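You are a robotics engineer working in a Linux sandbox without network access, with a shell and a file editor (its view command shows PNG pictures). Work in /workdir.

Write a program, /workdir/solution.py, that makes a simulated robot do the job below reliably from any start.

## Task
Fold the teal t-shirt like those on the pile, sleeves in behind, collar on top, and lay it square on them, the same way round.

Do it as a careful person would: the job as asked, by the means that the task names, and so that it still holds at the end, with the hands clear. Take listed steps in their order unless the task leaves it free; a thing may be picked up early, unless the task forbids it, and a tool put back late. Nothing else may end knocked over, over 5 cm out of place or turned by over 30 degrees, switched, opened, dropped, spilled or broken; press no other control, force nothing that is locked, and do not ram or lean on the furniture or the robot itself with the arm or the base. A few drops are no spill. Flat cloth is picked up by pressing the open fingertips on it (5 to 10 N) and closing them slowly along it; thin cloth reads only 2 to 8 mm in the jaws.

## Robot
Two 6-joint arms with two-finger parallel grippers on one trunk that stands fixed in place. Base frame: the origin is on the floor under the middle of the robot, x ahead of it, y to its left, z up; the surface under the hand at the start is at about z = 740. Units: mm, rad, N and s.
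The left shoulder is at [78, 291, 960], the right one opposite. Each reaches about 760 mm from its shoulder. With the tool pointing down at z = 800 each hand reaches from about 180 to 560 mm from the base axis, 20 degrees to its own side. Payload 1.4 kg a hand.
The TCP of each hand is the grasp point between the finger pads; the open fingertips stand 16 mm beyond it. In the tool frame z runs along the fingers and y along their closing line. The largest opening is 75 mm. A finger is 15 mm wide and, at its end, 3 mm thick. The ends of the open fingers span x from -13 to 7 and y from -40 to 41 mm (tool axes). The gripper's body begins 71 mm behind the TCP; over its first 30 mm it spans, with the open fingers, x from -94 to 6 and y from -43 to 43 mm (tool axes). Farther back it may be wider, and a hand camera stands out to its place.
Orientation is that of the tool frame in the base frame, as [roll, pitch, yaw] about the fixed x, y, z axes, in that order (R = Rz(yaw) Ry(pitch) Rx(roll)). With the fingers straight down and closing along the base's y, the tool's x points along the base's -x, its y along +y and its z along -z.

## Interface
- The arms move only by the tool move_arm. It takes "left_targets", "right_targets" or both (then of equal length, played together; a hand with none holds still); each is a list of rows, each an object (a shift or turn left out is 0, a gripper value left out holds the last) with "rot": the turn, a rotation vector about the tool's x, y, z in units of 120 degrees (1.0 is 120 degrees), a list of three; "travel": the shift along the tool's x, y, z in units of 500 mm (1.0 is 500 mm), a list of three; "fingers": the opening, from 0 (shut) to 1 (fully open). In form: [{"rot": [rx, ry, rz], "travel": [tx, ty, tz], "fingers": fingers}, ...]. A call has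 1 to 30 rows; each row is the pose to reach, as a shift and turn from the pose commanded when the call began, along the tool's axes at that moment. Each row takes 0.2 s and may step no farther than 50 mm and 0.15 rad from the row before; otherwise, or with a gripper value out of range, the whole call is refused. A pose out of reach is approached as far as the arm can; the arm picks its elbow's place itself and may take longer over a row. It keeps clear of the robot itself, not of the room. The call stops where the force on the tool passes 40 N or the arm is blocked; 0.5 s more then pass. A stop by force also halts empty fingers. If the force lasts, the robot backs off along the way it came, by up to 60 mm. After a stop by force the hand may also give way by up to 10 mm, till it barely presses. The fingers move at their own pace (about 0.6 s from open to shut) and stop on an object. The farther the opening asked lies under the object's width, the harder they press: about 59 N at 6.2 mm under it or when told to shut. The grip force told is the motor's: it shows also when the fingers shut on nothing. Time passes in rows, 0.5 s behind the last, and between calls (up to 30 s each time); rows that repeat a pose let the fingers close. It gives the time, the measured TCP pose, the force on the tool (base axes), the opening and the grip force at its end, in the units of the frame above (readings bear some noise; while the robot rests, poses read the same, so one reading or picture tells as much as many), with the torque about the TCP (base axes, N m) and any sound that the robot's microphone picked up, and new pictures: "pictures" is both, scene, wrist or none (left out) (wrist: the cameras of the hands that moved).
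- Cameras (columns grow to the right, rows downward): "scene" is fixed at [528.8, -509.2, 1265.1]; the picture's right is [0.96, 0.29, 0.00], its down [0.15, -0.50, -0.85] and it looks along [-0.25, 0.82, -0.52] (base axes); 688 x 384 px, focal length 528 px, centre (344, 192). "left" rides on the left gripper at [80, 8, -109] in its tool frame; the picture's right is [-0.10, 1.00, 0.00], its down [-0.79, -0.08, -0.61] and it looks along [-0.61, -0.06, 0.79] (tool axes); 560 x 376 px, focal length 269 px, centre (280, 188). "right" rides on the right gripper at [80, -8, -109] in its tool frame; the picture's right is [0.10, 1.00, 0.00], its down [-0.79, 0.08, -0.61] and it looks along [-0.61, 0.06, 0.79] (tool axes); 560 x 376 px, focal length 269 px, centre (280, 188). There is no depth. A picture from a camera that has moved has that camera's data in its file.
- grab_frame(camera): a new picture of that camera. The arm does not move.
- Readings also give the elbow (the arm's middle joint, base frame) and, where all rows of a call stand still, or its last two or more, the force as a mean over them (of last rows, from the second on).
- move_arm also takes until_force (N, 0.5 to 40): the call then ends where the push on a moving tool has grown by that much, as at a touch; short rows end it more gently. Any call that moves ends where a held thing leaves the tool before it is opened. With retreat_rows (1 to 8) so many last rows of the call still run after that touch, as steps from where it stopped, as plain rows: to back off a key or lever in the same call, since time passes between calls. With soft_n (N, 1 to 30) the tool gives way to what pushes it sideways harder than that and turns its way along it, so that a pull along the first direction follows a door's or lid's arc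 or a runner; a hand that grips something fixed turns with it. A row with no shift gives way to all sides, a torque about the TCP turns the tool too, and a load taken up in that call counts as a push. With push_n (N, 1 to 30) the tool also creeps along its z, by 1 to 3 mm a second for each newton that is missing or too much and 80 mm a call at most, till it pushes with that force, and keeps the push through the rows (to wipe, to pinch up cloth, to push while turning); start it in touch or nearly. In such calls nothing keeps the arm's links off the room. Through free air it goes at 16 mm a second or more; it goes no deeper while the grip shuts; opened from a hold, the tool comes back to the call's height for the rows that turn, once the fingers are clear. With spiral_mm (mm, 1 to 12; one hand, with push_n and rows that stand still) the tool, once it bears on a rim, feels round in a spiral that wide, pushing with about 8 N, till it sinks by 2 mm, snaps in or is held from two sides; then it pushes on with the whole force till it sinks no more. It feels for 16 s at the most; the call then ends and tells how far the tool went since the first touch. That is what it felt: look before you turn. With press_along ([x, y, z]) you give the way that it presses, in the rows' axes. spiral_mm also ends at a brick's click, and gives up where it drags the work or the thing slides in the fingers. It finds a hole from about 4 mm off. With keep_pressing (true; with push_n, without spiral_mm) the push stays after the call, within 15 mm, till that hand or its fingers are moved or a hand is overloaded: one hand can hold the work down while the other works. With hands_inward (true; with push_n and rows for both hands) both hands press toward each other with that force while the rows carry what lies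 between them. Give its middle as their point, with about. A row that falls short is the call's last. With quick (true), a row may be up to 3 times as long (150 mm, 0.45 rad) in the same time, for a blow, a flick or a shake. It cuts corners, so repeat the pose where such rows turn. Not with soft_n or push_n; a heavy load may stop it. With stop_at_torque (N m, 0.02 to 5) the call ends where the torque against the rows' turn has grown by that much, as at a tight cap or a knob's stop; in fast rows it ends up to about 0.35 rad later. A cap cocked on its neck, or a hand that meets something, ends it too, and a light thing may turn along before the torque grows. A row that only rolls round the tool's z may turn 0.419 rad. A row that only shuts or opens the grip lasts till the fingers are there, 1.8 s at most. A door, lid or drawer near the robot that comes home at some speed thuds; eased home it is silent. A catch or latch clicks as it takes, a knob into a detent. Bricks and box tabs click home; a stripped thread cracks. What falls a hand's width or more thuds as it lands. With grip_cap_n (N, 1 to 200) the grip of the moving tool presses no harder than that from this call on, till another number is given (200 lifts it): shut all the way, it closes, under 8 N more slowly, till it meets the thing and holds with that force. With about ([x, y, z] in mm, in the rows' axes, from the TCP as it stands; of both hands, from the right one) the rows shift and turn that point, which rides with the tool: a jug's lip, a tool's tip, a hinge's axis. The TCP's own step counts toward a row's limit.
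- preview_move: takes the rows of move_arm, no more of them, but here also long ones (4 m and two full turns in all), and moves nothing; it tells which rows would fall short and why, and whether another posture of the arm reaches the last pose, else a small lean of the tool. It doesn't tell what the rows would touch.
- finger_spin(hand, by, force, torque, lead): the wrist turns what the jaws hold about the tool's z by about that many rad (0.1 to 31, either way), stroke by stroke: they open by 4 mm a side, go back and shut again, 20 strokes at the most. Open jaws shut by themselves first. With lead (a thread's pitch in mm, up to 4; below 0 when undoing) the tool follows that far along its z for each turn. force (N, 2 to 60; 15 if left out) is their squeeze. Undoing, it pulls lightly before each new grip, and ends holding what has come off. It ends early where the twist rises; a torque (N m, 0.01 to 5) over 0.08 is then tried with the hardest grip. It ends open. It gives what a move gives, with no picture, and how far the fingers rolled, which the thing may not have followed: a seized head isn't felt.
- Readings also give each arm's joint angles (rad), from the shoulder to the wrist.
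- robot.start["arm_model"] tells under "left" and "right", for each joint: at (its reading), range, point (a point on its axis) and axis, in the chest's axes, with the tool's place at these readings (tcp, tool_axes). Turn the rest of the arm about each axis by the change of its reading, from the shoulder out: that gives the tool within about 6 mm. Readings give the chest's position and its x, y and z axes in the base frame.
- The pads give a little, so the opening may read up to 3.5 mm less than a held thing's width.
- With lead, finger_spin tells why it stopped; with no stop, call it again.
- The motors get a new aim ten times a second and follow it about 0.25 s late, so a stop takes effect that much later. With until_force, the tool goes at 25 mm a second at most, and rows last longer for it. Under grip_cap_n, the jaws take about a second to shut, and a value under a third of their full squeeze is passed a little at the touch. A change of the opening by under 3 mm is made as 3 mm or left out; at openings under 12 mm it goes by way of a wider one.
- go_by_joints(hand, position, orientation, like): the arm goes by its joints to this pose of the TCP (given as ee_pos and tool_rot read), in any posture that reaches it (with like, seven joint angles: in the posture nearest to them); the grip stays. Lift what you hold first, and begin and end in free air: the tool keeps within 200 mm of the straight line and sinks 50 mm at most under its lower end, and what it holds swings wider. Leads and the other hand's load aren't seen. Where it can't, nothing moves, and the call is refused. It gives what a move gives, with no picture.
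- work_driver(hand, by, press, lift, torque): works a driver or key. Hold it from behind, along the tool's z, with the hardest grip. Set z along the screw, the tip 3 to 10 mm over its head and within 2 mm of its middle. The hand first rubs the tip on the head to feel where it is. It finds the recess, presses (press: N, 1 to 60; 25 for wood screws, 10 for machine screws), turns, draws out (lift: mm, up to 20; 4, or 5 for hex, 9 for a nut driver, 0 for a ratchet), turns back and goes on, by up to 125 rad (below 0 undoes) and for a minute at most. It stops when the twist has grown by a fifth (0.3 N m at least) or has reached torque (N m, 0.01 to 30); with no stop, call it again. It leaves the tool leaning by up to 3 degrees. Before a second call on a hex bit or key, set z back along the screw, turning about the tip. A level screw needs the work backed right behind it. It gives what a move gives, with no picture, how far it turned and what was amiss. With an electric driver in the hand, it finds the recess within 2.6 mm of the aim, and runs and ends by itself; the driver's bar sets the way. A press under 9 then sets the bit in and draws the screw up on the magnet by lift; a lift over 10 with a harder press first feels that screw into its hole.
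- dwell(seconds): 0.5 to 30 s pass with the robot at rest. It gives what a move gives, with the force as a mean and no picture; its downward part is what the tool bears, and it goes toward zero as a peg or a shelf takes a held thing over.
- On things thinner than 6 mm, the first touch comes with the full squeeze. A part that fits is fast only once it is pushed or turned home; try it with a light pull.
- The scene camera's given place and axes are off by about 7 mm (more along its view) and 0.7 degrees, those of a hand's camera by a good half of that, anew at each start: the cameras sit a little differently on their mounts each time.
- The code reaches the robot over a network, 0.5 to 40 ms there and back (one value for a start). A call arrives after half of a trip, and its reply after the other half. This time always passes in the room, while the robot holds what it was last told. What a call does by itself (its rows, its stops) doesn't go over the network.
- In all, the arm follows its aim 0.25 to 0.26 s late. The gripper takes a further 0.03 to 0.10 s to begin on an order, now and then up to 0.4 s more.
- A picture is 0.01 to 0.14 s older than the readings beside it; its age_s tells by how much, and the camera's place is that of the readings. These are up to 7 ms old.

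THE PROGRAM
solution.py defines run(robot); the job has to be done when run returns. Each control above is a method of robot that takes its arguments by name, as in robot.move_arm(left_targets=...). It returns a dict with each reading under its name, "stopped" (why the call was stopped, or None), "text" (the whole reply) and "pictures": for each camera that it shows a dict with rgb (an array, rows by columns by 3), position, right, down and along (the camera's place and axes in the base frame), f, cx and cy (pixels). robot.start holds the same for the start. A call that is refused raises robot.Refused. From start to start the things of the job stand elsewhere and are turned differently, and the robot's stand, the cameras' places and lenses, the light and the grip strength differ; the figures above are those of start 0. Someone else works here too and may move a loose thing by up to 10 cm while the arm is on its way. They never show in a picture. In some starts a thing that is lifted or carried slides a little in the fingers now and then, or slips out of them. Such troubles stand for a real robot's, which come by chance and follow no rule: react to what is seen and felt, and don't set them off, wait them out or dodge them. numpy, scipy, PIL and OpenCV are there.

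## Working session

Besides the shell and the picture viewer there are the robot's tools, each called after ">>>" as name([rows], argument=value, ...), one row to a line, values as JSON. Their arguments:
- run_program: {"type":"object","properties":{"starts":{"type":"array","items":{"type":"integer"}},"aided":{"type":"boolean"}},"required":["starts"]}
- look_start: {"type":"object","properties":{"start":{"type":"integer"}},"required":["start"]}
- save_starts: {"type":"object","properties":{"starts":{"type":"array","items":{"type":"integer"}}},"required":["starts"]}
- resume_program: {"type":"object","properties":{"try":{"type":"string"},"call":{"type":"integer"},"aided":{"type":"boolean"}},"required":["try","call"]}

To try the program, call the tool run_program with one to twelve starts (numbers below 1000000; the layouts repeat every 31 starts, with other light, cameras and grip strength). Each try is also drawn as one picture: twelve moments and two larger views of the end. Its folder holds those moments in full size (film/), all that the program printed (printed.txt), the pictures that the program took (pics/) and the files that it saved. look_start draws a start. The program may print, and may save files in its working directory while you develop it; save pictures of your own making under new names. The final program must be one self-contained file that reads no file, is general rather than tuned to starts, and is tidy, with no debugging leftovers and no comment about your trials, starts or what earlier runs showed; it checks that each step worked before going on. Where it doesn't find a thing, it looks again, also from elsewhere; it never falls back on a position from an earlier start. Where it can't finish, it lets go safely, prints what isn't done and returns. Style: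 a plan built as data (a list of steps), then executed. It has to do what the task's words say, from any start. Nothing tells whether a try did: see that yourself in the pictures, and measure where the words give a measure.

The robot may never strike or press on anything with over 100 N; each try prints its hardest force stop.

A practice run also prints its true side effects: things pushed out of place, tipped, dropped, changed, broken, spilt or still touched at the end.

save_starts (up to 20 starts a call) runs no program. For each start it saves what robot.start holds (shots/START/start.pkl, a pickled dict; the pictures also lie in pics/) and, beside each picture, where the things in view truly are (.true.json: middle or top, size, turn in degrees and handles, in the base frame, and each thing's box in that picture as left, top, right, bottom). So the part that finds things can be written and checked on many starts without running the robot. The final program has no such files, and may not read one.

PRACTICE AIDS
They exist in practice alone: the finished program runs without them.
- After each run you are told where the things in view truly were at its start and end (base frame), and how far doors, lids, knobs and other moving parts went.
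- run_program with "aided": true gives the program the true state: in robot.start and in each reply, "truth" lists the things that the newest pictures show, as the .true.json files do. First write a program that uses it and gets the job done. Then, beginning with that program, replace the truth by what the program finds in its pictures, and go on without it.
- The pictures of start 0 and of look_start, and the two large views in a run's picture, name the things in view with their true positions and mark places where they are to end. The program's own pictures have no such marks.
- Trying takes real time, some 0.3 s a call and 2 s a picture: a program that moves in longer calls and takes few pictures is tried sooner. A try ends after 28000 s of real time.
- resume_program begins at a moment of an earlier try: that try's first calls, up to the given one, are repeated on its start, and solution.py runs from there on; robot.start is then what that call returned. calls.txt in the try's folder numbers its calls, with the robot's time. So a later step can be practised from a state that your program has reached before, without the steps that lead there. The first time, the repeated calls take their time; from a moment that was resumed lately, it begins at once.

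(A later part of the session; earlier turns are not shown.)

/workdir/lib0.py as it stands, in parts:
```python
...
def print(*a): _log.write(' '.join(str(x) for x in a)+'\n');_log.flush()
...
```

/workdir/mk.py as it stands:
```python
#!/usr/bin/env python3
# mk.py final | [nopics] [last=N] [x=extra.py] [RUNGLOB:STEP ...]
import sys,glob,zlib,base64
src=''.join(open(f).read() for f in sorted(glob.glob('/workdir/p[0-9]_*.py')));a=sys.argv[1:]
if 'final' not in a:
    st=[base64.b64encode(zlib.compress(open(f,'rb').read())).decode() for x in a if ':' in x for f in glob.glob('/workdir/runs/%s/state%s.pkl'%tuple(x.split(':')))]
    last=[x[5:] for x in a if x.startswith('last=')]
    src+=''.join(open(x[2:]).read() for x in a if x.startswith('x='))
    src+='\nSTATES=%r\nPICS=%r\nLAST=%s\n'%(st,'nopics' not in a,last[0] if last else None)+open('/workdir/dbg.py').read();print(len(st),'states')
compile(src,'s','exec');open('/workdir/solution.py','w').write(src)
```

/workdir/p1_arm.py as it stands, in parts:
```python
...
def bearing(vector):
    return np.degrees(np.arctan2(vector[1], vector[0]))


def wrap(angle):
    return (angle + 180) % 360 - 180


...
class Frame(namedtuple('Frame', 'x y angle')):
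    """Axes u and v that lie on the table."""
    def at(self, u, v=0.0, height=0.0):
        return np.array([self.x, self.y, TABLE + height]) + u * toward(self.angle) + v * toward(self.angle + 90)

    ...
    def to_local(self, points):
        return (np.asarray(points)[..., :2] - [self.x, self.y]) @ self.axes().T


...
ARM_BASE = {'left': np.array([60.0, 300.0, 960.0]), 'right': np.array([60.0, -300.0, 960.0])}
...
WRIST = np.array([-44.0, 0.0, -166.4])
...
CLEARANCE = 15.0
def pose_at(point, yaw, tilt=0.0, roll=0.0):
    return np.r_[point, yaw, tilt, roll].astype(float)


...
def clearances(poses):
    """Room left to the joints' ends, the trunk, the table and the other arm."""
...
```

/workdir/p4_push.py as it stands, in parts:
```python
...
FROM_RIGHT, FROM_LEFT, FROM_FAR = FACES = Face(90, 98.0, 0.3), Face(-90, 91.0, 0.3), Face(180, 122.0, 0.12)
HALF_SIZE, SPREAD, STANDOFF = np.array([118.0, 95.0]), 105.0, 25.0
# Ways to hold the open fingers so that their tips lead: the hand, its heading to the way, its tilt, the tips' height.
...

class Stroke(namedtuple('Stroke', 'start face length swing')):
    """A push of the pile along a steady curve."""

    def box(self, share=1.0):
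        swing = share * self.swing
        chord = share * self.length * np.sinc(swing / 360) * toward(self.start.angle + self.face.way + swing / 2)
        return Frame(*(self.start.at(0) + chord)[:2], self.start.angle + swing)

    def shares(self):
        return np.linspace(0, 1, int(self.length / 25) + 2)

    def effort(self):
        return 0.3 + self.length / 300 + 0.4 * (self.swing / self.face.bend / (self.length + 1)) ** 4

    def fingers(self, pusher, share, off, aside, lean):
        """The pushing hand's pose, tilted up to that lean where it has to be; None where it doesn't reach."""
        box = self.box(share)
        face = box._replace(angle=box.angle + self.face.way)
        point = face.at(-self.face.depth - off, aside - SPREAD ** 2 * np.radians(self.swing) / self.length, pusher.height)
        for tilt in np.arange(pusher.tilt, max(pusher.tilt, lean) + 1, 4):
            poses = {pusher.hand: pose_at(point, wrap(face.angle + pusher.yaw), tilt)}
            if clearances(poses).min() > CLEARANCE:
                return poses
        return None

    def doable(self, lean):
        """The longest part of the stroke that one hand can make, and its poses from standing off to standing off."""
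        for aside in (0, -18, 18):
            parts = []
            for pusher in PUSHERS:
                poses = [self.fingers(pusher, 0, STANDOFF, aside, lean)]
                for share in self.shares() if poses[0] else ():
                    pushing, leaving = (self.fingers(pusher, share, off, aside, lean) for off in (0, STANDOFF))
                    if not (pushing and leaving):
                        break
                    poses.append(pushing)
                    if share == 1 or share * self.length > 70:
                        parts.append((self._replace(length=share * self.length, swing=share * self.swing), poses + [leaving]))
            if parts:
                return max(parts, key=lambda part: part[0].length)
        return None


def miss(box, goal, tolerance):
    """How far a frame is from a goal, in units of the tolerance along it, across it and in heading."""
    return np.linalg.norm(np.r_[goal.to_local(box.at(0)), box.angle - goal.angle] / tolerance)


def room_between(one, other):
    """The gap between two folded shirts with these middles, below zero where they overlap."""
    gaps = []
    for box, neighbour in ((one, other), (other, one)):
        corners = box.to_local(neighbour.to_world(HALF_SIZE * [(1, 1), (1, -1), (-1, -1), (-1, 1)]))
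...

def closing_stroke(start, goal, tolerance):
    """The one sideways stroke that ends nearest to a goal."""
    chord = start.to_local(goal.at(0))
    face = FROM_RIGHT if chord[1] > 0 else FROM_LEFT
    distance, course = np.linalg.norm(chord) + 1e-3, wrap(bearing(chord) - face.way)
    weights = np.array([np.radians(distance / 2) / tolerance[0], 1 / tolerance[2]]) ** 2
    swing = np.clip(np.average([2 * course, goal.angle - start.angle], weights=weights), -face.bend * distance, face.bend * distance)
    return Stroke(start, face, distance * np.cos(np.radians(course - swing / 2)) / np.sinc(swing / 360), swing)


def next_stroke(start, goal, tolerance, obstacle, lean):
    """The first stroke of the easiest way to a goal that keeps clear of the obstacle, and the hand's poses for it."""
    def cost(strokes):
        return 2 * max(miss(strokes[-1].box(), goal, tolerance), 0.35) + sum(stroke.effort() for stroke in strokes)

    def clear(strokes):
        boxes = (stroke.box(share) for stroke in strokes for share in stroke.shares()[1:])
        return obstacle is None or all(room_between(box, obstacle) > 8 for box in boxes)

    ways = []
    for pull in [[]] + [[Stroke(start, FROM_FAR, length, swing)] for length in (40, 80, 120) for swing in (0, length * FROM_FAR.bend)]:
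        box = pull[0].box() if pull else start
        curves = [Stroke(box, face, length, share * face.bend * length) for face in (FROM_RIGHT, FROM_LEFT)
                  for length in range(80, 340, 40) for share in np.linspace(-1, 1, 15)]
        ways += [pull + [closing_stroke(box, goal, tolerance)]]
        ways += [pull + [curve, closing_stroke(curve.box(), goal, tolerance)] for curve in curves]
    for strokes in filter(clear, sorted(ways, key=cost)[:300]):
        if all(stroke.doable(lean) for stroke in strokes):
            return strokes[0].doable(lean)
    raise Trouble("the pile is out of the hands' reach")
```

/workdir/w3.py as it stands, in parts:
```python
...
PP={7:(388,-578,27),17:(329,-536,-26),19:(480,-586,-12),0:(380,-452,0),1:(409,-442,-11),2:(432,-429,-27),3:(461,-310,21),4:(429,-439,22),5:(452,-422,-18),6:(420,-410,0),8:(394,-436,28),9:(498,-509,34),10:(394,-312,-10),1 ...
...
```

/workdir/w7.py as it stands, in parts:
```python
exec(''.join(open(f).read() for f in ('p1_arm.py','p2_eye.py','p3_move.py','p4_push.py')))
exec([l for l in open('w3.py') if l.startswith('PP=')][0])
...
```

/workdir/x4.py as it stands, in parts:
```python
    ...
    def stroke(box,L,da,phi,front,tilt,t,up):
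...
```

View /workdir/pics/m.png

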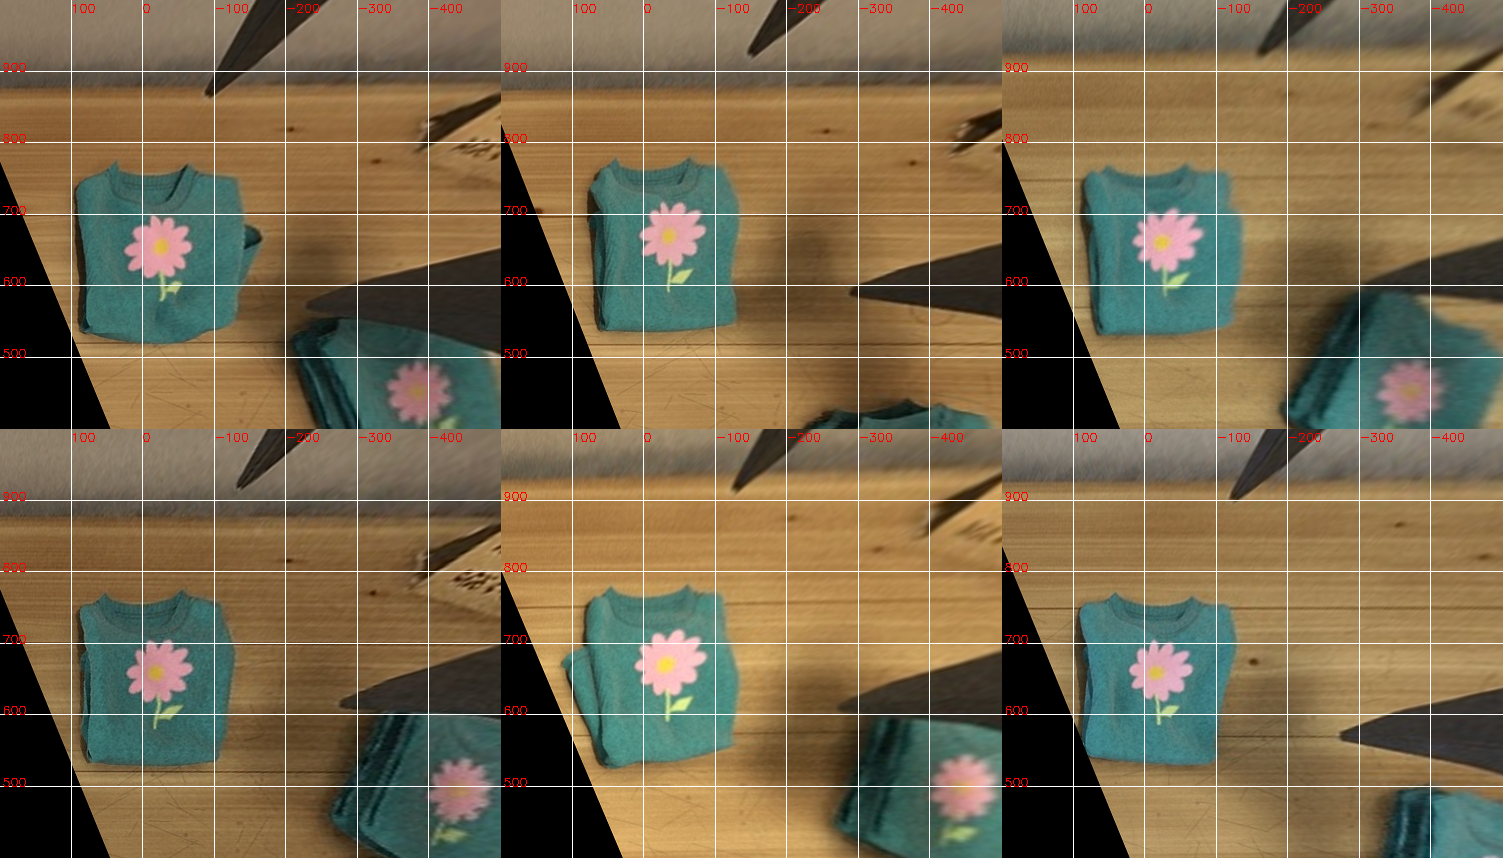

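```bash
cd /workdir; cp p4_push.py old_p4_058.txt; cp p5_job.py old_p5_058.txt; python3 - <<'E'
s=open('p4_push.py').read()
a=s.index("HALF_SIZE, SPREAD");b=s.index("class Stroke")
s=s[:a]+'''HALF_SIZE, SPREAD, STANDOFF = np.array([118.0, 95.0]), 105.0, 30.0
# The right hand pushes the lowest shirt with the straight backs of its fingers, tips first. Where the wrist
# can't turn them square to the face, it pushes a short way with the shut fingers held aslant.
Pusher = namedtuple('Pusher', 'slant tilt opening longest')
PUSHERS = Pusher(0, -8, 1.0, 500), Pusher(-30, -14, 0.05, 110)


'''+s[b:]
a=s.index("    def fingers(");b=s.index("def miss(")
s=s[:a]+'''    def fingers(self, pusher, share, off, aside, lean):
        """The pushing hand's pose, tilted up to that lean where it has to be; None where it doesn't reach."""
        box = self.box(share)
        face = box._replace(angle=box.angle + self.face.way)
        point = face.at(-self.face.depth - off, aside - SPREAD ** 2 * np.radians(self.swing) / self.length)
        for tilt in np.arange(pusher.tilt, lean + 1, 4):
            pose = pose_at(point, wrap(face.angle + 180 + pusher.slant), tilt)
            if clearances({'right': pose}).min() > CLEARANCE:
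                return pose
        return None

    def doable(self, lean):
        """The longest part of the stroke that the hand can make, its poses from standing off to standing off, its opening."""
        for pusher in PUSHERS:
            for aside in (0, -18, 18) if pusher.slant == 0 else (0,):
                poses, part = [self.fingers(pusher, 0, STANDOFF, aside, lean)], None
                for share in self.shares() if poses[0] is not None else ():
                    pushing, leaving = (self.fingers(pusher, share, off, aside, lean) for off in (0, STANDOFF))
                    if pushing is None or leaving is None or share * self.length > pusher.longest:
                        break
                    poses.append(pushing)
                    if share == 1 or share * self.length > 70:
                        part = self._replace(length=share * self.length, swing=share * self.swing), poses + [leaving], pusher.opening
                if part:
                    return part
        return None


def ride(pose, following):
    """How far above its command joint friction keeps the right hand on its way from a pose to the following one."""
    def reach(point):
        return np.linalg.norm((point - ARM_BASE['right'])[:2])

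    start, end = (reach(tcp + axes @ WRIST) for tcp, axes in map(tool_of, (pose, following)))
    return 0.018 * (reach(pose[:3]) - 215) * (1 if end >= start else -1) - 1


'''+s[b:]
open('p4_push.py','w').write(s)
E
cat > w6.py <<'E'
exec(''.join(open(f).read() for f in ('p1_arm.py','p2_eye.py','p3_move.py','p4_push.py')))
import time,sys,os
np.set_printoptions(linewidth=200,suppress=True,precision=0)
exec([l for l in open('w3.py') if l.startswith('PP=')][0])
ST=eval(os.environ.get('ST','655,-50,5'))
def steer(start,goal,tol,obs,rng):
    o=''
    for k in range(8):
        if miss(start,goal,tol)<1: return start,o+' OK'
        try: s,p,op=next_stroke(start,goal,tol,obs,32 if obs else 0)
        except Trouble: return start,o+' TROUBLE'
        q=p[0]
        o+=' %s%s%d/%d%s'%({90:'R',-90:'L',180:'F'}[s.face.way],'o' if op<1 else '',s.length,s.swing,'t%d'%q[4] if -8<q[4] else '')
        start=Frame(*(np.array(s.box())+rng.normal(0,1,3)*[4,4,1.7]*(1 if op==1 else 1.8)))
    return start,o+' MANY %.1f'%miss(start,goal,tol)
def one(n):
    rng=np.random.default_rng(n);home=Frame(*PP[n%31]) if n<31 else Frame(*(PP[n%31]+rng.uniform(-1,1,3)*[50,50,5]))
    b=Frame(*(np.array(ST)+rng.normal(0,1,3)*[6,6,2.5]));t=time.time()
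    s,o=steer(home,Frame(*b.at(-270)[:2],b.angle),(16,12,6),b,rng);e,o2=steer(s,home,(28,22,15),None,rng)
    return '%2d %-18s%-48s|%-48s %s %.0fs'%(n,np.array(home),o,o2,np.array(e)-home,time.time()-t)
from multiprocessing import Pool
for l in Pool(2).map(one,range(*map(int,sys.argv[1:]))): print(l)
E
time OMP_NUM_THREADS=1 python3 w6.py 31
```

```text
 0 [ 380 -452    0]   R120/-5 R252/9 OK                              | L374/-9t-4 OK                                   [ 1. -3. -5.] 1s
 1 [ 409 -442  -11]   R240/20 R128/-4 OK                             | L160/0t-4 L213/-15 OK                           [-8. -1.  2.] 1s
 2 [ 432 -429  -27]   F120/0t16 R80/3 R224/23 OK                     | L160/27 L214/-55 OK                             [-3.  2.  0.] 1s
 3 [ 461 -310   21]   R120/-5 R106/-9 OK                             | L227/21 OK                                      [ 5. -1.  4.] 1s
 4 [ 429 -439   22]   R160/-20t0 R196/7 OK                           | L160/0 L189/8 OK                                [11.  4. -7.] 1s
 5 [ 452 -422  -18]   F120/0t20 R306/21 OK                           | L160/27 L198/-47 OK                             [-4.  6.  0.] 1s
 6 [ 420 -410    0]   R200/8 R174/-12 OK                             | L80/17t0 L306/-20 OK                            [ 4.  2. -7.] 1s
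 7 [ 388 -578   27]   R240/-41t16 R280/20 OK                         | L160/-20t0 L269/30 Lo93/12 OK                   [ 8. -9. -2.] 1s
 8 [ 394 -436   28]   R240/-41 R147/15 OK                            | L200/-8t0 L157/24 Lo24/8 OK                     [19.  6.  3.] 1s
 9 [ 498 -509   34]   R320/-27t28 R154/-4 OK                         | L381/22t0 Lo88/7 OK                             [ 2. 20.  2.] 1s
10 [ 394 -312  -10]   R160/20 R86/-7 OK                              | L247/-9t0 OK                                    [-10.  -3.   4.] 1s
11 [ 281 -466  -17]   R200/-8 R207/33 OK                             | L200/-34t0 L210/10 OK                           [-0.  1.  1.] 1s
12 [ 447 -378   20]   R120/-10 R182/0 OK                             | L303/7 OK                                       [10.  1. -4.] 1s
13 [ 325 -325   10]   L160/-48 R392/42 OK                            | L120/-36t0 L160/34 R39/7 OK                     [ 2. -1. -3.] 2s
14 [ 373 -301    7]   R120/-20 R80/3 R41/7 L10/1t-4 L11/0t0 OK       | L80/-6t0 L155/7 OK                              [ 4. -1. -1.] 2s
15 [ 451 -367  -16]   F80/0t16 R160/20 R95/0 OK                      | L120/30 L183/-50 OK                             [4. 2. 3.] 1s
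16 [ 392 -545   -6]   R464/13t4 OK                                   | L471/-13t-4 OK                                  [ 2. -1. -3.] 1s
17 [ 329 -536  -26]   R320/27 R168/0 OK                              | L120/0t-4 L346/-27 OK                           [-11.   8.   3.] 1s
18 [ 457 -308  -30]   F120/0t16 R158/34 OK                           | L320/0 R120/-36 OK                              [-3. 19.  6.] 1s
19 [ 480 -586  -12]   TROUBLE                                        | OK                                              [0 0 0] 5s
20 [ 429 -432   30]   R200/-34t0 R155/13 OK                          | L80/-10t-4 L247/26 Lo20/6 OK                    [-4.  5. -3.] 1s
21 [ 373 -413  -11]   R120/10 R250/4 OK                              | L365/-9t0 OK                                    [-0.  3.  4.] 1s
22 [ 498 -373  -26]   F120/14t28 R200/25 R61/-8 OK                   | L160/34 L144/-43 L80/-13 R54/-8 OK              [-10.   5.  -1.] 2s
23 [ 379 -361  -23]   R160/27 R131/3 OK                              | L120/-5t0 L175/-20 OK                           [-7.  7.  2.] 1s
24 [ 439 -493    4]   R80/3t8 R358/-3 OK                             | L432/0t0 OK                                     [-5. -1.  3.] 1s
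25 [ 419 -483   22]   R200/-25t4 R80/-3 R142/5 OK                    | L160/-6t0 L232/18 Lo24/6 OK                     [10.  0. -1.] 1s
26 [ 497 -367  -19]   F120/0t28 F40/0t0 R208/24 OK                   | L120/36 L240/-61 R71/4 OK                       [-5. -1. -1.] 2s
27 [ 419 -449   -4]   R200/8 R166/3 OK                               | L374/-7t-4 OK                                   [-9. -2.  1.] 1s
28 [ 454 -630   22]   R120/-15t32 R445/-4t8 OK                       | L240/0 L186/8 Lo89/2 Lo42/2 OK                  [20.  1.  0.] 2s
29 [ 482 -442  -10]   R160/41t16 R229/-26 OK                         | L160/27 L229/-40 OK                             [-9. -9.  2.] 1s
30 [ 379 -407  -12]   R120/10 R80/-3 R80/-3 R66/6 OK                 | L351/-14t0 OK                                   [-0.  5.  4.] 1s
real	0m20.919s
user	0m39.973s
sys	0m0.182s
```

```bash
cd /workdir; python3 - <<'E'
s=open('p4_push.py').read()
s=s.replace("PUSHERS = Pusher(0, -8, 1.0, 500), Pusher(-30, -14, 0.05, 110)","PUSHERS = Pusher(0, -8, 1.0, 500), Pusher(-30, -14, 0.05, 110), Pusher(30, -14, 0.05, 110)")
s=s.replace("return 0.3 + self.length / 300","return 0.4 + self.length / 300")
a=s.index("def next_stroke")
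s=s[:a]+'''def next_stroke(start, goal, tolerance, obstacle, lean):
    """The first stroke of the easiest way to a goal that keeps clear of the obstacle, as doable() gives it.

    None where no stroke is of use."""
    def cost(strokes):
        return 2 * max(miss(strokes[-1].box(), goal, tolerance), 0.4) + sum(stroke.effort() for stroke in strokes)

    def clear(strokes):
        boxes = (stroke.box(share) for stroke in strokes for share in stroke.shares()[1:])
        return obstacle is None or all(room_between(box, obstacle) > 8 for box in boxes)

    ways = []
    for pull in [[]] + [[Stroke(start, FROM_FAR, length, swing)] for length in (40, 80, 120) for swing in (0, length * FROM_FAR.bend)]:
        box = pull[0].box() if pull else start
        curves = [Stroke(box, face, length, share * face.bend * length) for face in (FROM_RIGHT, FROM_LEFT)
                  for length in range(60, 340, 30) for share in np.linspace(-1, 1, 21)]
        ways += [pull + [closing_stroke(box, goal, tolerance)]]
        ways += [pull + [curve, closing_stroke(curve.box(), goal, tolerance)] for curve in curves]
    for strokes in filter(clear, sorted(ways, key=cost)[:300]):
        if cost(strokes) > 2 * miss(start, goal, tolerance):
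            break
        if all(stroke.doable(lean) for stroke in strokes):
            return strokes[0].doable(lean)
    return None
'''
open('p4_push.py','w').write(s)
s=open('w6.py').read()
s=s.replace("""        try: s,p,op=next_stroke(start,goal,tol,obs,32 if obs else 0)
        except Trouble: return start,o+' TROUBLE'
""","""        r=next_stroke(start,goal,tol,obs,32 if obs else 0)
        if not r: return start,o+' NONE %.1f'%miss(start,goal,tol)
        s,p,op=r
""").replace("655,-50,5","665,-50,5").replace("-270)","-275)").replace("(16,12,6)","(20,12,6)")
open('w6.py','w').write(s)
E
time OMP_NUM_THREADS=1 python3 w6.py 93 > /tmp/o.txt; head -31 /tmp/o.txt; tail -62 /tmp/o.txt | grep -E 'NONE|MANY'; grep -oE ' [RLF]o?[0-9]+/' /tmp/o.txt | wc -l
```

```text
 0 [ 380 -452    0]   R180/-5 R192/10 OK                             | L374/-10t-4 OK                                  [ 2. -3. -6.] 1s
 1 [ 409 -442  -11]   R180/16 R187/0 OK                              | L372/-9t-4 OK                                   [-7. -0.  8.] 2s
 2 [ 432 -429  -27]   F120/0t16 R150/9 R154/18 OK                    | L180/21 L189/-47 OK                             [-9.  2.  3.] 3s
 3 [ 461 -310   21]   R223/-14 OK                                    | L222/15 OK                                      [-10.  -1.  -1.] 1s
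 4 [ 429 -439   22]   R210/-25t0 R145/12 OK                          | L90/-5 L258/12 OK                               [11.  4. -9.] 2s
 5 [ 452 -422  -18]   R180/48 R173/-26 OK                            | L150/22 L202/-41 OK                             [-9.  6.  3.] 2s
 6 [ 420 -410    0]   R180/5 R194/-8 OK                              | Lo60/12t-2 L325/-13t-4 OK                       [ 2.  2. -5.] 2s
 7 [ 388 -578   27]   R300/-45t16 R223/24 OK                         | L270/-16t0 L161/22 Lo87/15 OK                   [10. -8. -3.] 3s
 8 [ 394 -436   28]   R210/-37 R177/10 OK                            | L150/-8t0 L231/29 OK                            [12.  7. -6.] 3s
 9 [ 498 -509   34]   R180/-21t28 R290/-8 OK                         | L180/5t0 L191/13 Lo103/6 OK                     [13.  1.  1.] 3s
10 [ 394 -312  -10]   R120/14 R125/0 OK                              | L247/-11t0 OK                                   [-6. -3.  1.] 2s
11 [ 281 -466  -17]   R180/-10 R228/36 OK                            | L240/-36t0 L172/10 OK                           [ 2. -0. -0.] 2s
12 [ 447 -378   20]   R180/-10t-4 R121/0 OK                          | L302/11 OK                                      [ 7.  1. -2.] 1s
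13 [ 325 -325   10]   L180/-48 R413/43 OK                            | NONE 10.3                                       [ 79. 223.  -6.] 4s
14 [ 373 -301    7]   R150/-17 R85/0 Ro60/1 Ro60/9 L153/1t32 OK      | L120/-10t0 L115/12 OK                           [ 3. -1. -0.] 4s
15 [ 451 -367  -16]   F80/0t16 R260/21 OK                            | L120/21 L180/-40 OK                             [-4.  0.  3.] 2s
16 [ 392 -545   -6]   R463/13t4 OK                                   | L470/-12t-4 OK                                  [ 2. -1. -3.] 1s
17 [ 329 -536  -26]   R270/24 R217/3 OK                              | L270/-8t0 L194/-18 OK                           [-12.   9.   3.] 2s
18 [ 457 -308  -30]   F120/0t16 R158/33 OK                           | L330/0 R109/-32 OK                              [-6. -0.  9.] 2s
19 [ 480 -586  -12]   R300/36t32 R224/-14 OK                         | L300/9 L218/-26 OK                              [-4. -3.  6.] 2s
20 [ 429 -432   30]   R210/-37t0 R145/17 OK                          | L120/-10t-4 L207/26 Lo18/5 OK                   [-3.  6. -4.] 2s
21 [ 373 -413  -11]   R370/13 OK                                     | Lo60/3t-2 L303/-18 OK                           [ 8.  2. -2.] 2s
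22 [ 498 -373  -26]   F120/0t28 F40/0t0 R150/31 R79/-2 OK            | L150/36 L216/-51 R36/-10 OK                     [-6.  3.  1.] 3s
23 [ 379 -361  -23]   R180/27 R111/4 OK                              | L293/-23t0 OK                                   [-5.  2.  5.] 2s
24 [ 439 -493    4]   R436/0t4 OK                                    | L435/0t0 OK                                     [ 2. -5.  2.] 1s
25 [ 419 -483   22]   R210/-25t4 R90/-5 R122/6 OK                    | L180/-5t0 L235/18 OK                            [14.  6. -6.] 2s
26 [ 497 -367  -19]   F120/14t28 R231/13 OK                          | L120/32 L210/-56 R37/-3 OK                      [ 9. -4. -2.] 2s
27 [ 419 -449   -4]   R369/12 OK                                     | L372/-11t-4 OK                                  [-2.  4.  0.] 1s
28 [ 454 -630   22]   R150/-17t32 R414/-1t0 OK                       | L300/0t-4 L144/7 Lo91/3 OK                      [-3. 21. -3.] 2s
29 [ 482 -442  -10]   R180/37t12 R207/-21 OK                         | L150/18 L233/-27 OK                             [-16. -11.   6.] 2s
30 [ 379 -407  -12]   R350/15 OK                                     | L350/-22t0 OK                                   [-1.  5. -3.] 1s
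38 [ 387. -603.   29.] R330/-49t20 R199/29 OK                         | L240/-28t-4 L173/27 Lo99/17 NONE 1.1            [-21.  13.  -4.] 3s
44 [ 287. -349.    9.] L180/-54 R487/48 OK                            | NONE 12.9                                       [104. 278.  -4.] 3s
63 [ 415. -393.  -14.] R240/28 R79/-8 NONE 1.2                        | L321/-21t0 OK                                   [-7. -8.  3.] 2s
356
real	1m41.292s
user	3m16.374s
sys	0m0.129s
```

```bash
cd /workdir; python3 - <<'E'
s=open('p4_push.py').read()
s=s.replace("np.arange(pusher.tilt, lean + 1, 4)","np.arange(pusher.tilt, max(lean, off / 3) + 1, 4)")
a=s.index("def closing_stroke");b=s.index("def next_stroke")
s=s[:a]+'''def closing_strokes(start, goal, tolerance):
    """For each face that lies away from a goal, the stroke that ends nearest to the goal."""
    chord = start.to_local(goal.at(0))
    distance = np.linalg.norm(chord) + 1e-3
    weights = np.array([np.radians(distance / 2) / tolerance[0], 1 / tolerance[2]]) ** 2
    for face in FACES:
        course, most = wrap(bearing(chord) - face.way), face.bend * distance
        swing = np.clip(np.average([2 * course, goal.angle - start.angle], weights=weights), -most, most)
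        if abs(course) < 60:
            yield Stroke(start, face, distance * np.cos(np.radians(course - swing / 2)) / np.sinc(swing / 360), swing)


'''+s[b:]
s=s.replace("""        ways += [pull + [closing_stroke(box, goal, tolerance)]]
        ways += [pull + [curve, closing_stroke(curve.box(), goal, tolerance)] for curve in curves]
""","""        ways += [pull + [last] for last in closing_strokes(box, goal, tolerance)]
        ways += [pull + [curve, last] for curve in curves for last in closing_strokes(curve.box(), goal, tolerance)]
""").replace("[:300]","[:400]")
open('p4_push.py','w').write(s)
E
time OMP_NUM_THREADS=1 python3 w6.py 93 > /tmp/o.txt; head -31 /tmp/o.txt; tail -62 /tmp/o.txt | grep -E 'NONE|MANY'; grep -oE ' [RLF]o?[0-9]+/' /tmp/o.txt | wc -l
```

```text
 0 [ 380 -452    0]   R180/-5 R192/10 OK                             | L374/-10t-4 OK                                  [ 2. -3. -6.] 2s
 1 [ 409 -442  -11]   R180/16 R187/0 OK                              | L372/-9t-4 OK                                   [-7. -0.  8.] 2s
 2 [ 432 -429  -27]   F120/0t16 R150/9 R154/18 OK                    | L180/21 L189/-47 OK                             [-9.  2.  3.] 4s
 3 [ 461 -310   21]   R223/-14 OK                                    | L222/15 OK                                      [-10.  -1.  -1.] 1s
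 4 [ 429 -439   22]   R210/-25t0 R145/12 OK                          | L90/-5 L258/12 OK                               [11.  4. -9.] 2s
 5 [ 452 -422  -18]   R180/48 R173/-26 OK                            | L150/22 L202/-41 OK                             [-9.  6.  3.] 2s
 6 [ 420 -410    0]   R180/5 R194/-8 OK                              | L383/4t8 OK                                     [-2.  1.  3.] 1s
 7 [ 388 -578   27]   R300/-45t16 R223/24 OK                         | L270/-16t0 L161/22 Lo87/15 OK                   [10. -8. -3.] 2s
 8 [ 394 -436   28]   R210/-37 R177/10 OK                            | L150/-8t0 L231/29 OK                            [12.  7. -6.] 2s
 9 [ 498 -509   34]   R180/-21t28 R290/-8 OK                         | L180/5t4 L191/13 Lo103/6 OK                     [13.  1.  1.] 3s
10 [ 394 -312  -10]   R120/14 R125/0 OK                              | L247/-11t0 OK                                   [-6. -3.  1.] 2s
11 [ 281 -466  -17]   R180/-10 R228/36 OK                            | L240/-36t0 L172/10 OK                           [ 2. -0. -0.] 2s
12 [ 447 -378   20]   R180/-10t-4 R121/0 OK                          | L302/11 OK                                      [ 7.  1. -2.] 2s
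13 [ 325 -325   10]   L180/-48 R413/43 OK                            | L210/-6 F85/10t8 OK                             [-1. 14. -1.] 3s
14 [ 373 -301    7]   R150/-17 R85/0 Ro60/1 Ro60/9 L153/1t32 OK      | L120/-10t4 L115/12 OK                           [ 3. -1. -0.] 4s
15 [ 451 -367  -16]   F80/0t16 R260/21 OK                            | L120/21 L180/-40 OK                             [-4.  0.  3.] 3s
16 [ 392 -545   -6]   R463/13t4 OK                                   | L470/-12t-4 OK                                  [ 2. -1. -3.] 1s
17 [ 329 -536  -26]   R270/24 R217/3 OK                              | L270/-8t0 L194/-18 OK                           [-12.   9.   3.] 3s
18 [ 457 -308  -30]   F120/0t16 R158/33 OK                           | L330/0 R109/-32 OK                              [-6. -0.  9.] 2s
19 [ 480 -586  -12]   R300/36t32 R224/-14 OK                         | L300/9 L218/-26 OK                              [-4. -3.  6.] 3s
20 [ 429 -432   30]   R210/-37t0 R145/17 OK                          | L120/-10t-4 L207/26 Lo18/5 OK                   [-3.  6. -4.] 3s
21 [ 373 -413  -11]   R370/13 OK                                     | L371/-12t4 OK                                   [-3. -4. -1.] 2s
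22 [ 498 -373  -26]   F120/0t28 F40/0t0 R150/31 R79/-2 OK            | L150/36 L240/-57 R60/-5 OK                      [-2.  2.  0.] 4s
23 [ 379 -361  -23]   R180/27 R111/4 OK                              | L293/-23t0 OK                                   [-5.  2.  5.] 2s
24 [ 439 -493    4]   R436/0t4 OK                                    | L435/0t4 OK                                     [ 2. -5.  2.] 1s
25 [ 419 -483   22]   R210/-25t4 R90/-5 R122/6 OK                    | L180/-5t0 L235/18 OK                            [14.  6. -6.] 3s
26 [ 497 -367  -19]   F120/14t28 R231/13 OK                          | L120/32 L210/-56 R37/-3 OK                      [ 9. -4. -2.] 3s
27 [ 419 -449   -4]   R369/12 OK                                     | L372/-11t-4 OK                                  [-2.  4.  0.] 1s
28 [ 454 -630   22]   R150/-17t32 R414/-1t0 OK                       | L300/0t-4 L144/7 Lo91/3 OK                      [-3. 21. -3.] 3s
29 [ 482 -442  -10]   R180/37t12 R207/-21 OK                         | L150/18 L233/-27 OK                             [-16. -11.   6.] 2s
30 [ 379 -407  -12]   R350/15 OK                                     | L350/-22t4 OK                                   [-1.  5. -3.] 1s
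38 [ 387. -603.   29.] R330/-49t20 R199/29 OK                         | L240/-28t-4 L173/27 Lo99/17 NONE 1.1            [-21.  13.  -4.] 3s
355
real	1m49.849s
user	3m29.054s
sys	0m0.165s
```

```bash
cd /workdir && ls && wc -l p*.py dbg.py dry.py mk.py && cat p4_push.py
```

```text
col.py
coldata.pkl
colfit.py
colfit2.py
colfit3.py
cp.py
crop.py
cv.py
dbg.py
dry.py
e10.py
e11.py
e12.py
e13.py
e14.py
e15.py
e16.py
e17.py
e18.py
e19.py
e2.py
e20.py
e21.py
e22.py
e23.py
e24.py
e25.py
e26.py
e27.py
e28.py
e29.py
e3.py
e4.py
e5.py
e6.py
e7.py
e8.py
e9.py
f14.py
f16.py
f18.py
f25.py
f5.py
f8.py
ff.py
fit1.pkl
fit2.pkl
fs.py
ft.py
gg.py
gv.py
gw.py
h1.py
kin.py
ld.py
lg.sh
lib0.py
lib1.py
log.txt
m2.py
mk.py
mont.py
old_p4_049.txt
old_p4_055.txt
old_p4_058.txt
old_p5_058.txt
ov.py
p1_arm.py
p2_eye.py
p3_move.py
p4_push.py
p5_job.py
pics
rect.py
runs
shots
sl.py
solution.py
sq.py
start0
t1.py
t2.py
t3.py
t4.py
t5.py
top.py
tp.sh
tv.py
u1.py
u2.py
v0.py
v1.py
v2.py
v3.py
v4.py
v5.py
v6.py
w1.py
w2.py
w3.py
w4.py
w5.py
w6.py
w7.py
w8.py
x1.py
x2.py
x3.py
x4.py
x5.py
x6.py
y1.py
y2.py
y3.py
y4.py
  245 p1_arm.py
  336 p2_eye.py
  115 p3_move.py
  116 p4_push.py
  413 p5_job.py
   87 dbg.py
   28 dry.py
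   10 mk.py
 1350 total


# ---------------------------------------------------------------- pushing the pile

# The pile slips along the fingers, so it only goes square to the face that is pushed, on a curve that
# depends on where the face is pushed. A face: that way, its distance from the middle, the tightest curve in degrees a mm.
Face = namedtuple('Face', 'way depth bend')
FROM_RIGHT, FROM_LEFT, FROM_FAR = FACES = Face(90, 98.0, 0.3), Face(-90, 91.0, 0.3), Face(180, 122.0, 0.12)
HALF_SIZE, SPREAD, STANDOFF = np.array([118.0, 95.0]), 105.0, 30.0
# The right hand pushes the lowest shirt with the straight backs of its fingers, tips first. Where the wrist
# can't turn them square to the face, it pushes a short way with the shut fingers held aslant.
Pusher = namedtuple('Pusher', 'slant tilt opening longest')
PUSHERS = Pusher(0, -8, 1.0, 500), Pusher(-30, -14, 0.05, 110), Pusher(30, -14, 0.05, 110)


class Stroke(namedtuple('Stroke', 'start face length swing')):
    """A push of the pile along a steady curve."""

    def box(self, share=1.0):
        swing = share * self.swing
        chord = share * self.length * np.sinc(swing / 360) * toward(self.start.angle + self.face.way + swing / 2)
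        return Frame(*(self.start.at(0) + chord)[:2], self.start.angle + swing)

    def shares(self):
        return np.linspace(0, 1, int(self.length / 25) + 2)

    def effort(self):
        return 0.4 + self.length / 300 + 0.4 * (self.swing / self.face.bend / (self.length + 1)) ** 4

    def fingers(self, pusher, share, off, aside, lean):
        """The pushing hand's pose, tilted up to that lean where it has to be; None where it doesn't reach."""
        box = self.box(share)
        face = box._replace(angle=box.angle + self.face.way)
        point = face.at(-self.face.depth - off, aside - SPREAD ** 2 * np.radians(self.swing) / self.length)
        for tilt in np.arange(pusher.tilt, max(lean, off / 3) + 1, 4):
            pose = pose_at(point, wrap(face.angle + 180 + pusher.slant), tilt)
            if clearances({'right': pose}).min() > CLEARANCE:
                return pose
        return None

    def doable(self, lean):
        """The longest part of the stroke that the hand can make, its poses from standing off to standing off, its opening."""
        for pusher in PUSHERS:
            for aside in (0, -18, 18) if pusher.slant == 0 else (0,):
                poses, part = [self.fingers(pusher, 0, STANDOFF, aside, lean)], None
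                for share in self.shares() if poses[0] is not None else ():
                    pushing, leaving = (self.fingers(pusher, share, off, aside, lean) for off in (0, STANDOFF))
                    if pushing is None or leaving is None or share * self.length > pusher.longest:
                        break
                    poses.append(pushing)
                    if share == 1 or share * self.length > 70:
                        part = self._replace(length=share * self.length, swing=share * self.swing), poses + [leaving], pusher.opening
                if part:
                    return part
        return None


def ride(pose, following):
    """How far above its command joint friction keeps the right hand on its way from a pose to the following one."""
    def reach(point):
        return np.linalg.norm((point - ARM_BASE['right'])[:2])

    start, end = (reach(tcp + axes @ WRIST) for tcp, axes in map(tool_of, (pose, following)))
    return 0.018 * (reach(pose[:3]) - 215) * (1 if end >= start else -1) - 1


def miss(box, goal, tolerance):
    """How far a frame is from a goal, in units of the tolerance along it, across it and in heading."""
    return np.linalg.norm(np.r_[goal.to_local(box.at(0)), box.angle - goal.angle] / tolerance)


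def room_between(one, other):
    """The gap between two folded shirts with these middles, below zero where they overlap."""
    gaps = []
    for box, neighbour in ((one, other), (other, one)):
        corners = box.to_local(neighbour.to_world(HALF_SIZE * [(1, 1), (1, -1), (-1, -1), (-1, 1)]))
        gaps += list(np.maximum(corners.min(0), -corners.max(0)) - HALF_SIZE)
    return max(gaps)


def closing_strokes(start, goal, tolerance):
    """For each face that lies away from a goal, the stroke that ends nearest to the goal."""
    chord = start.to_local(goal.at(0))
    distance = np.linalg.norm(chord) + 1e-3
    weights = np.array([np.radians(distance / 2) / tolerance[0], 1 / tolerance[2]]) ** 2
    for face in FACES:
        course, most = wrap(bearing(chord) - face.way), face.bend * distance
        swing = np.clip(np.average([2 * course, goal.angle - start.angle], weights=weights), -most, most)
        if abs(course) < 60:
            yield Stroke(start, face, distance * np.cos(np.radians(course - swing / 2)) / np.sinc(swing / 360), swing)


def next_stroke(start, goal, tolerance, obstacle, lean):
    """The first stroke of the easiest way to a goal that keeps clear of the obstacle, as doable() gives it.

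    None where no stroke is of use."""
    def cost(strokes):
        return 2 * max(miss(strokes[-1].box(), goal, tolerance), 0.4) + sum(stroke.effort() for stroke in strokes)

    def clear(strokes):
        boxes = (stroke.box(share) for stroke in strokes for share in stroke.shares()[1:])
        return obstacle is None or all(room_between(box, obstacle) > 8 for box in boxes)

    ways = []
    for pull in [[]] + [[Stroke(start, FROM_FAR, length, swing)] for length in (40, 80, 120) for swing in (0, length * FROM_FAR.bend)]:
        box = pull[0].box() if pull else start
        curves = [Stroke(box, face, length, share * face.bend * length) for face in (FROM_RIGHT, FROM_LEFT)
                  for length in range(60, 340, 30) for share in np.linspace(-1, 1, 21)]
        ways += [pull + [last] for last in closing_strokes(box, goal, tolerance)]
        ways += [pull + [curve, last] for curve in curves for last in closing_strokes(curve.box(), goal, tolerance)]
    for strokes in filter(clear, sorted(ways, key=cost)[:400]):
        if cost(strokes) > 2 * miss(start, goal, tolerance):
            break
        if all(stroke.doable(lean) for stroke in strokes):
            return strokes[0].doable(lean)
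    return None
```

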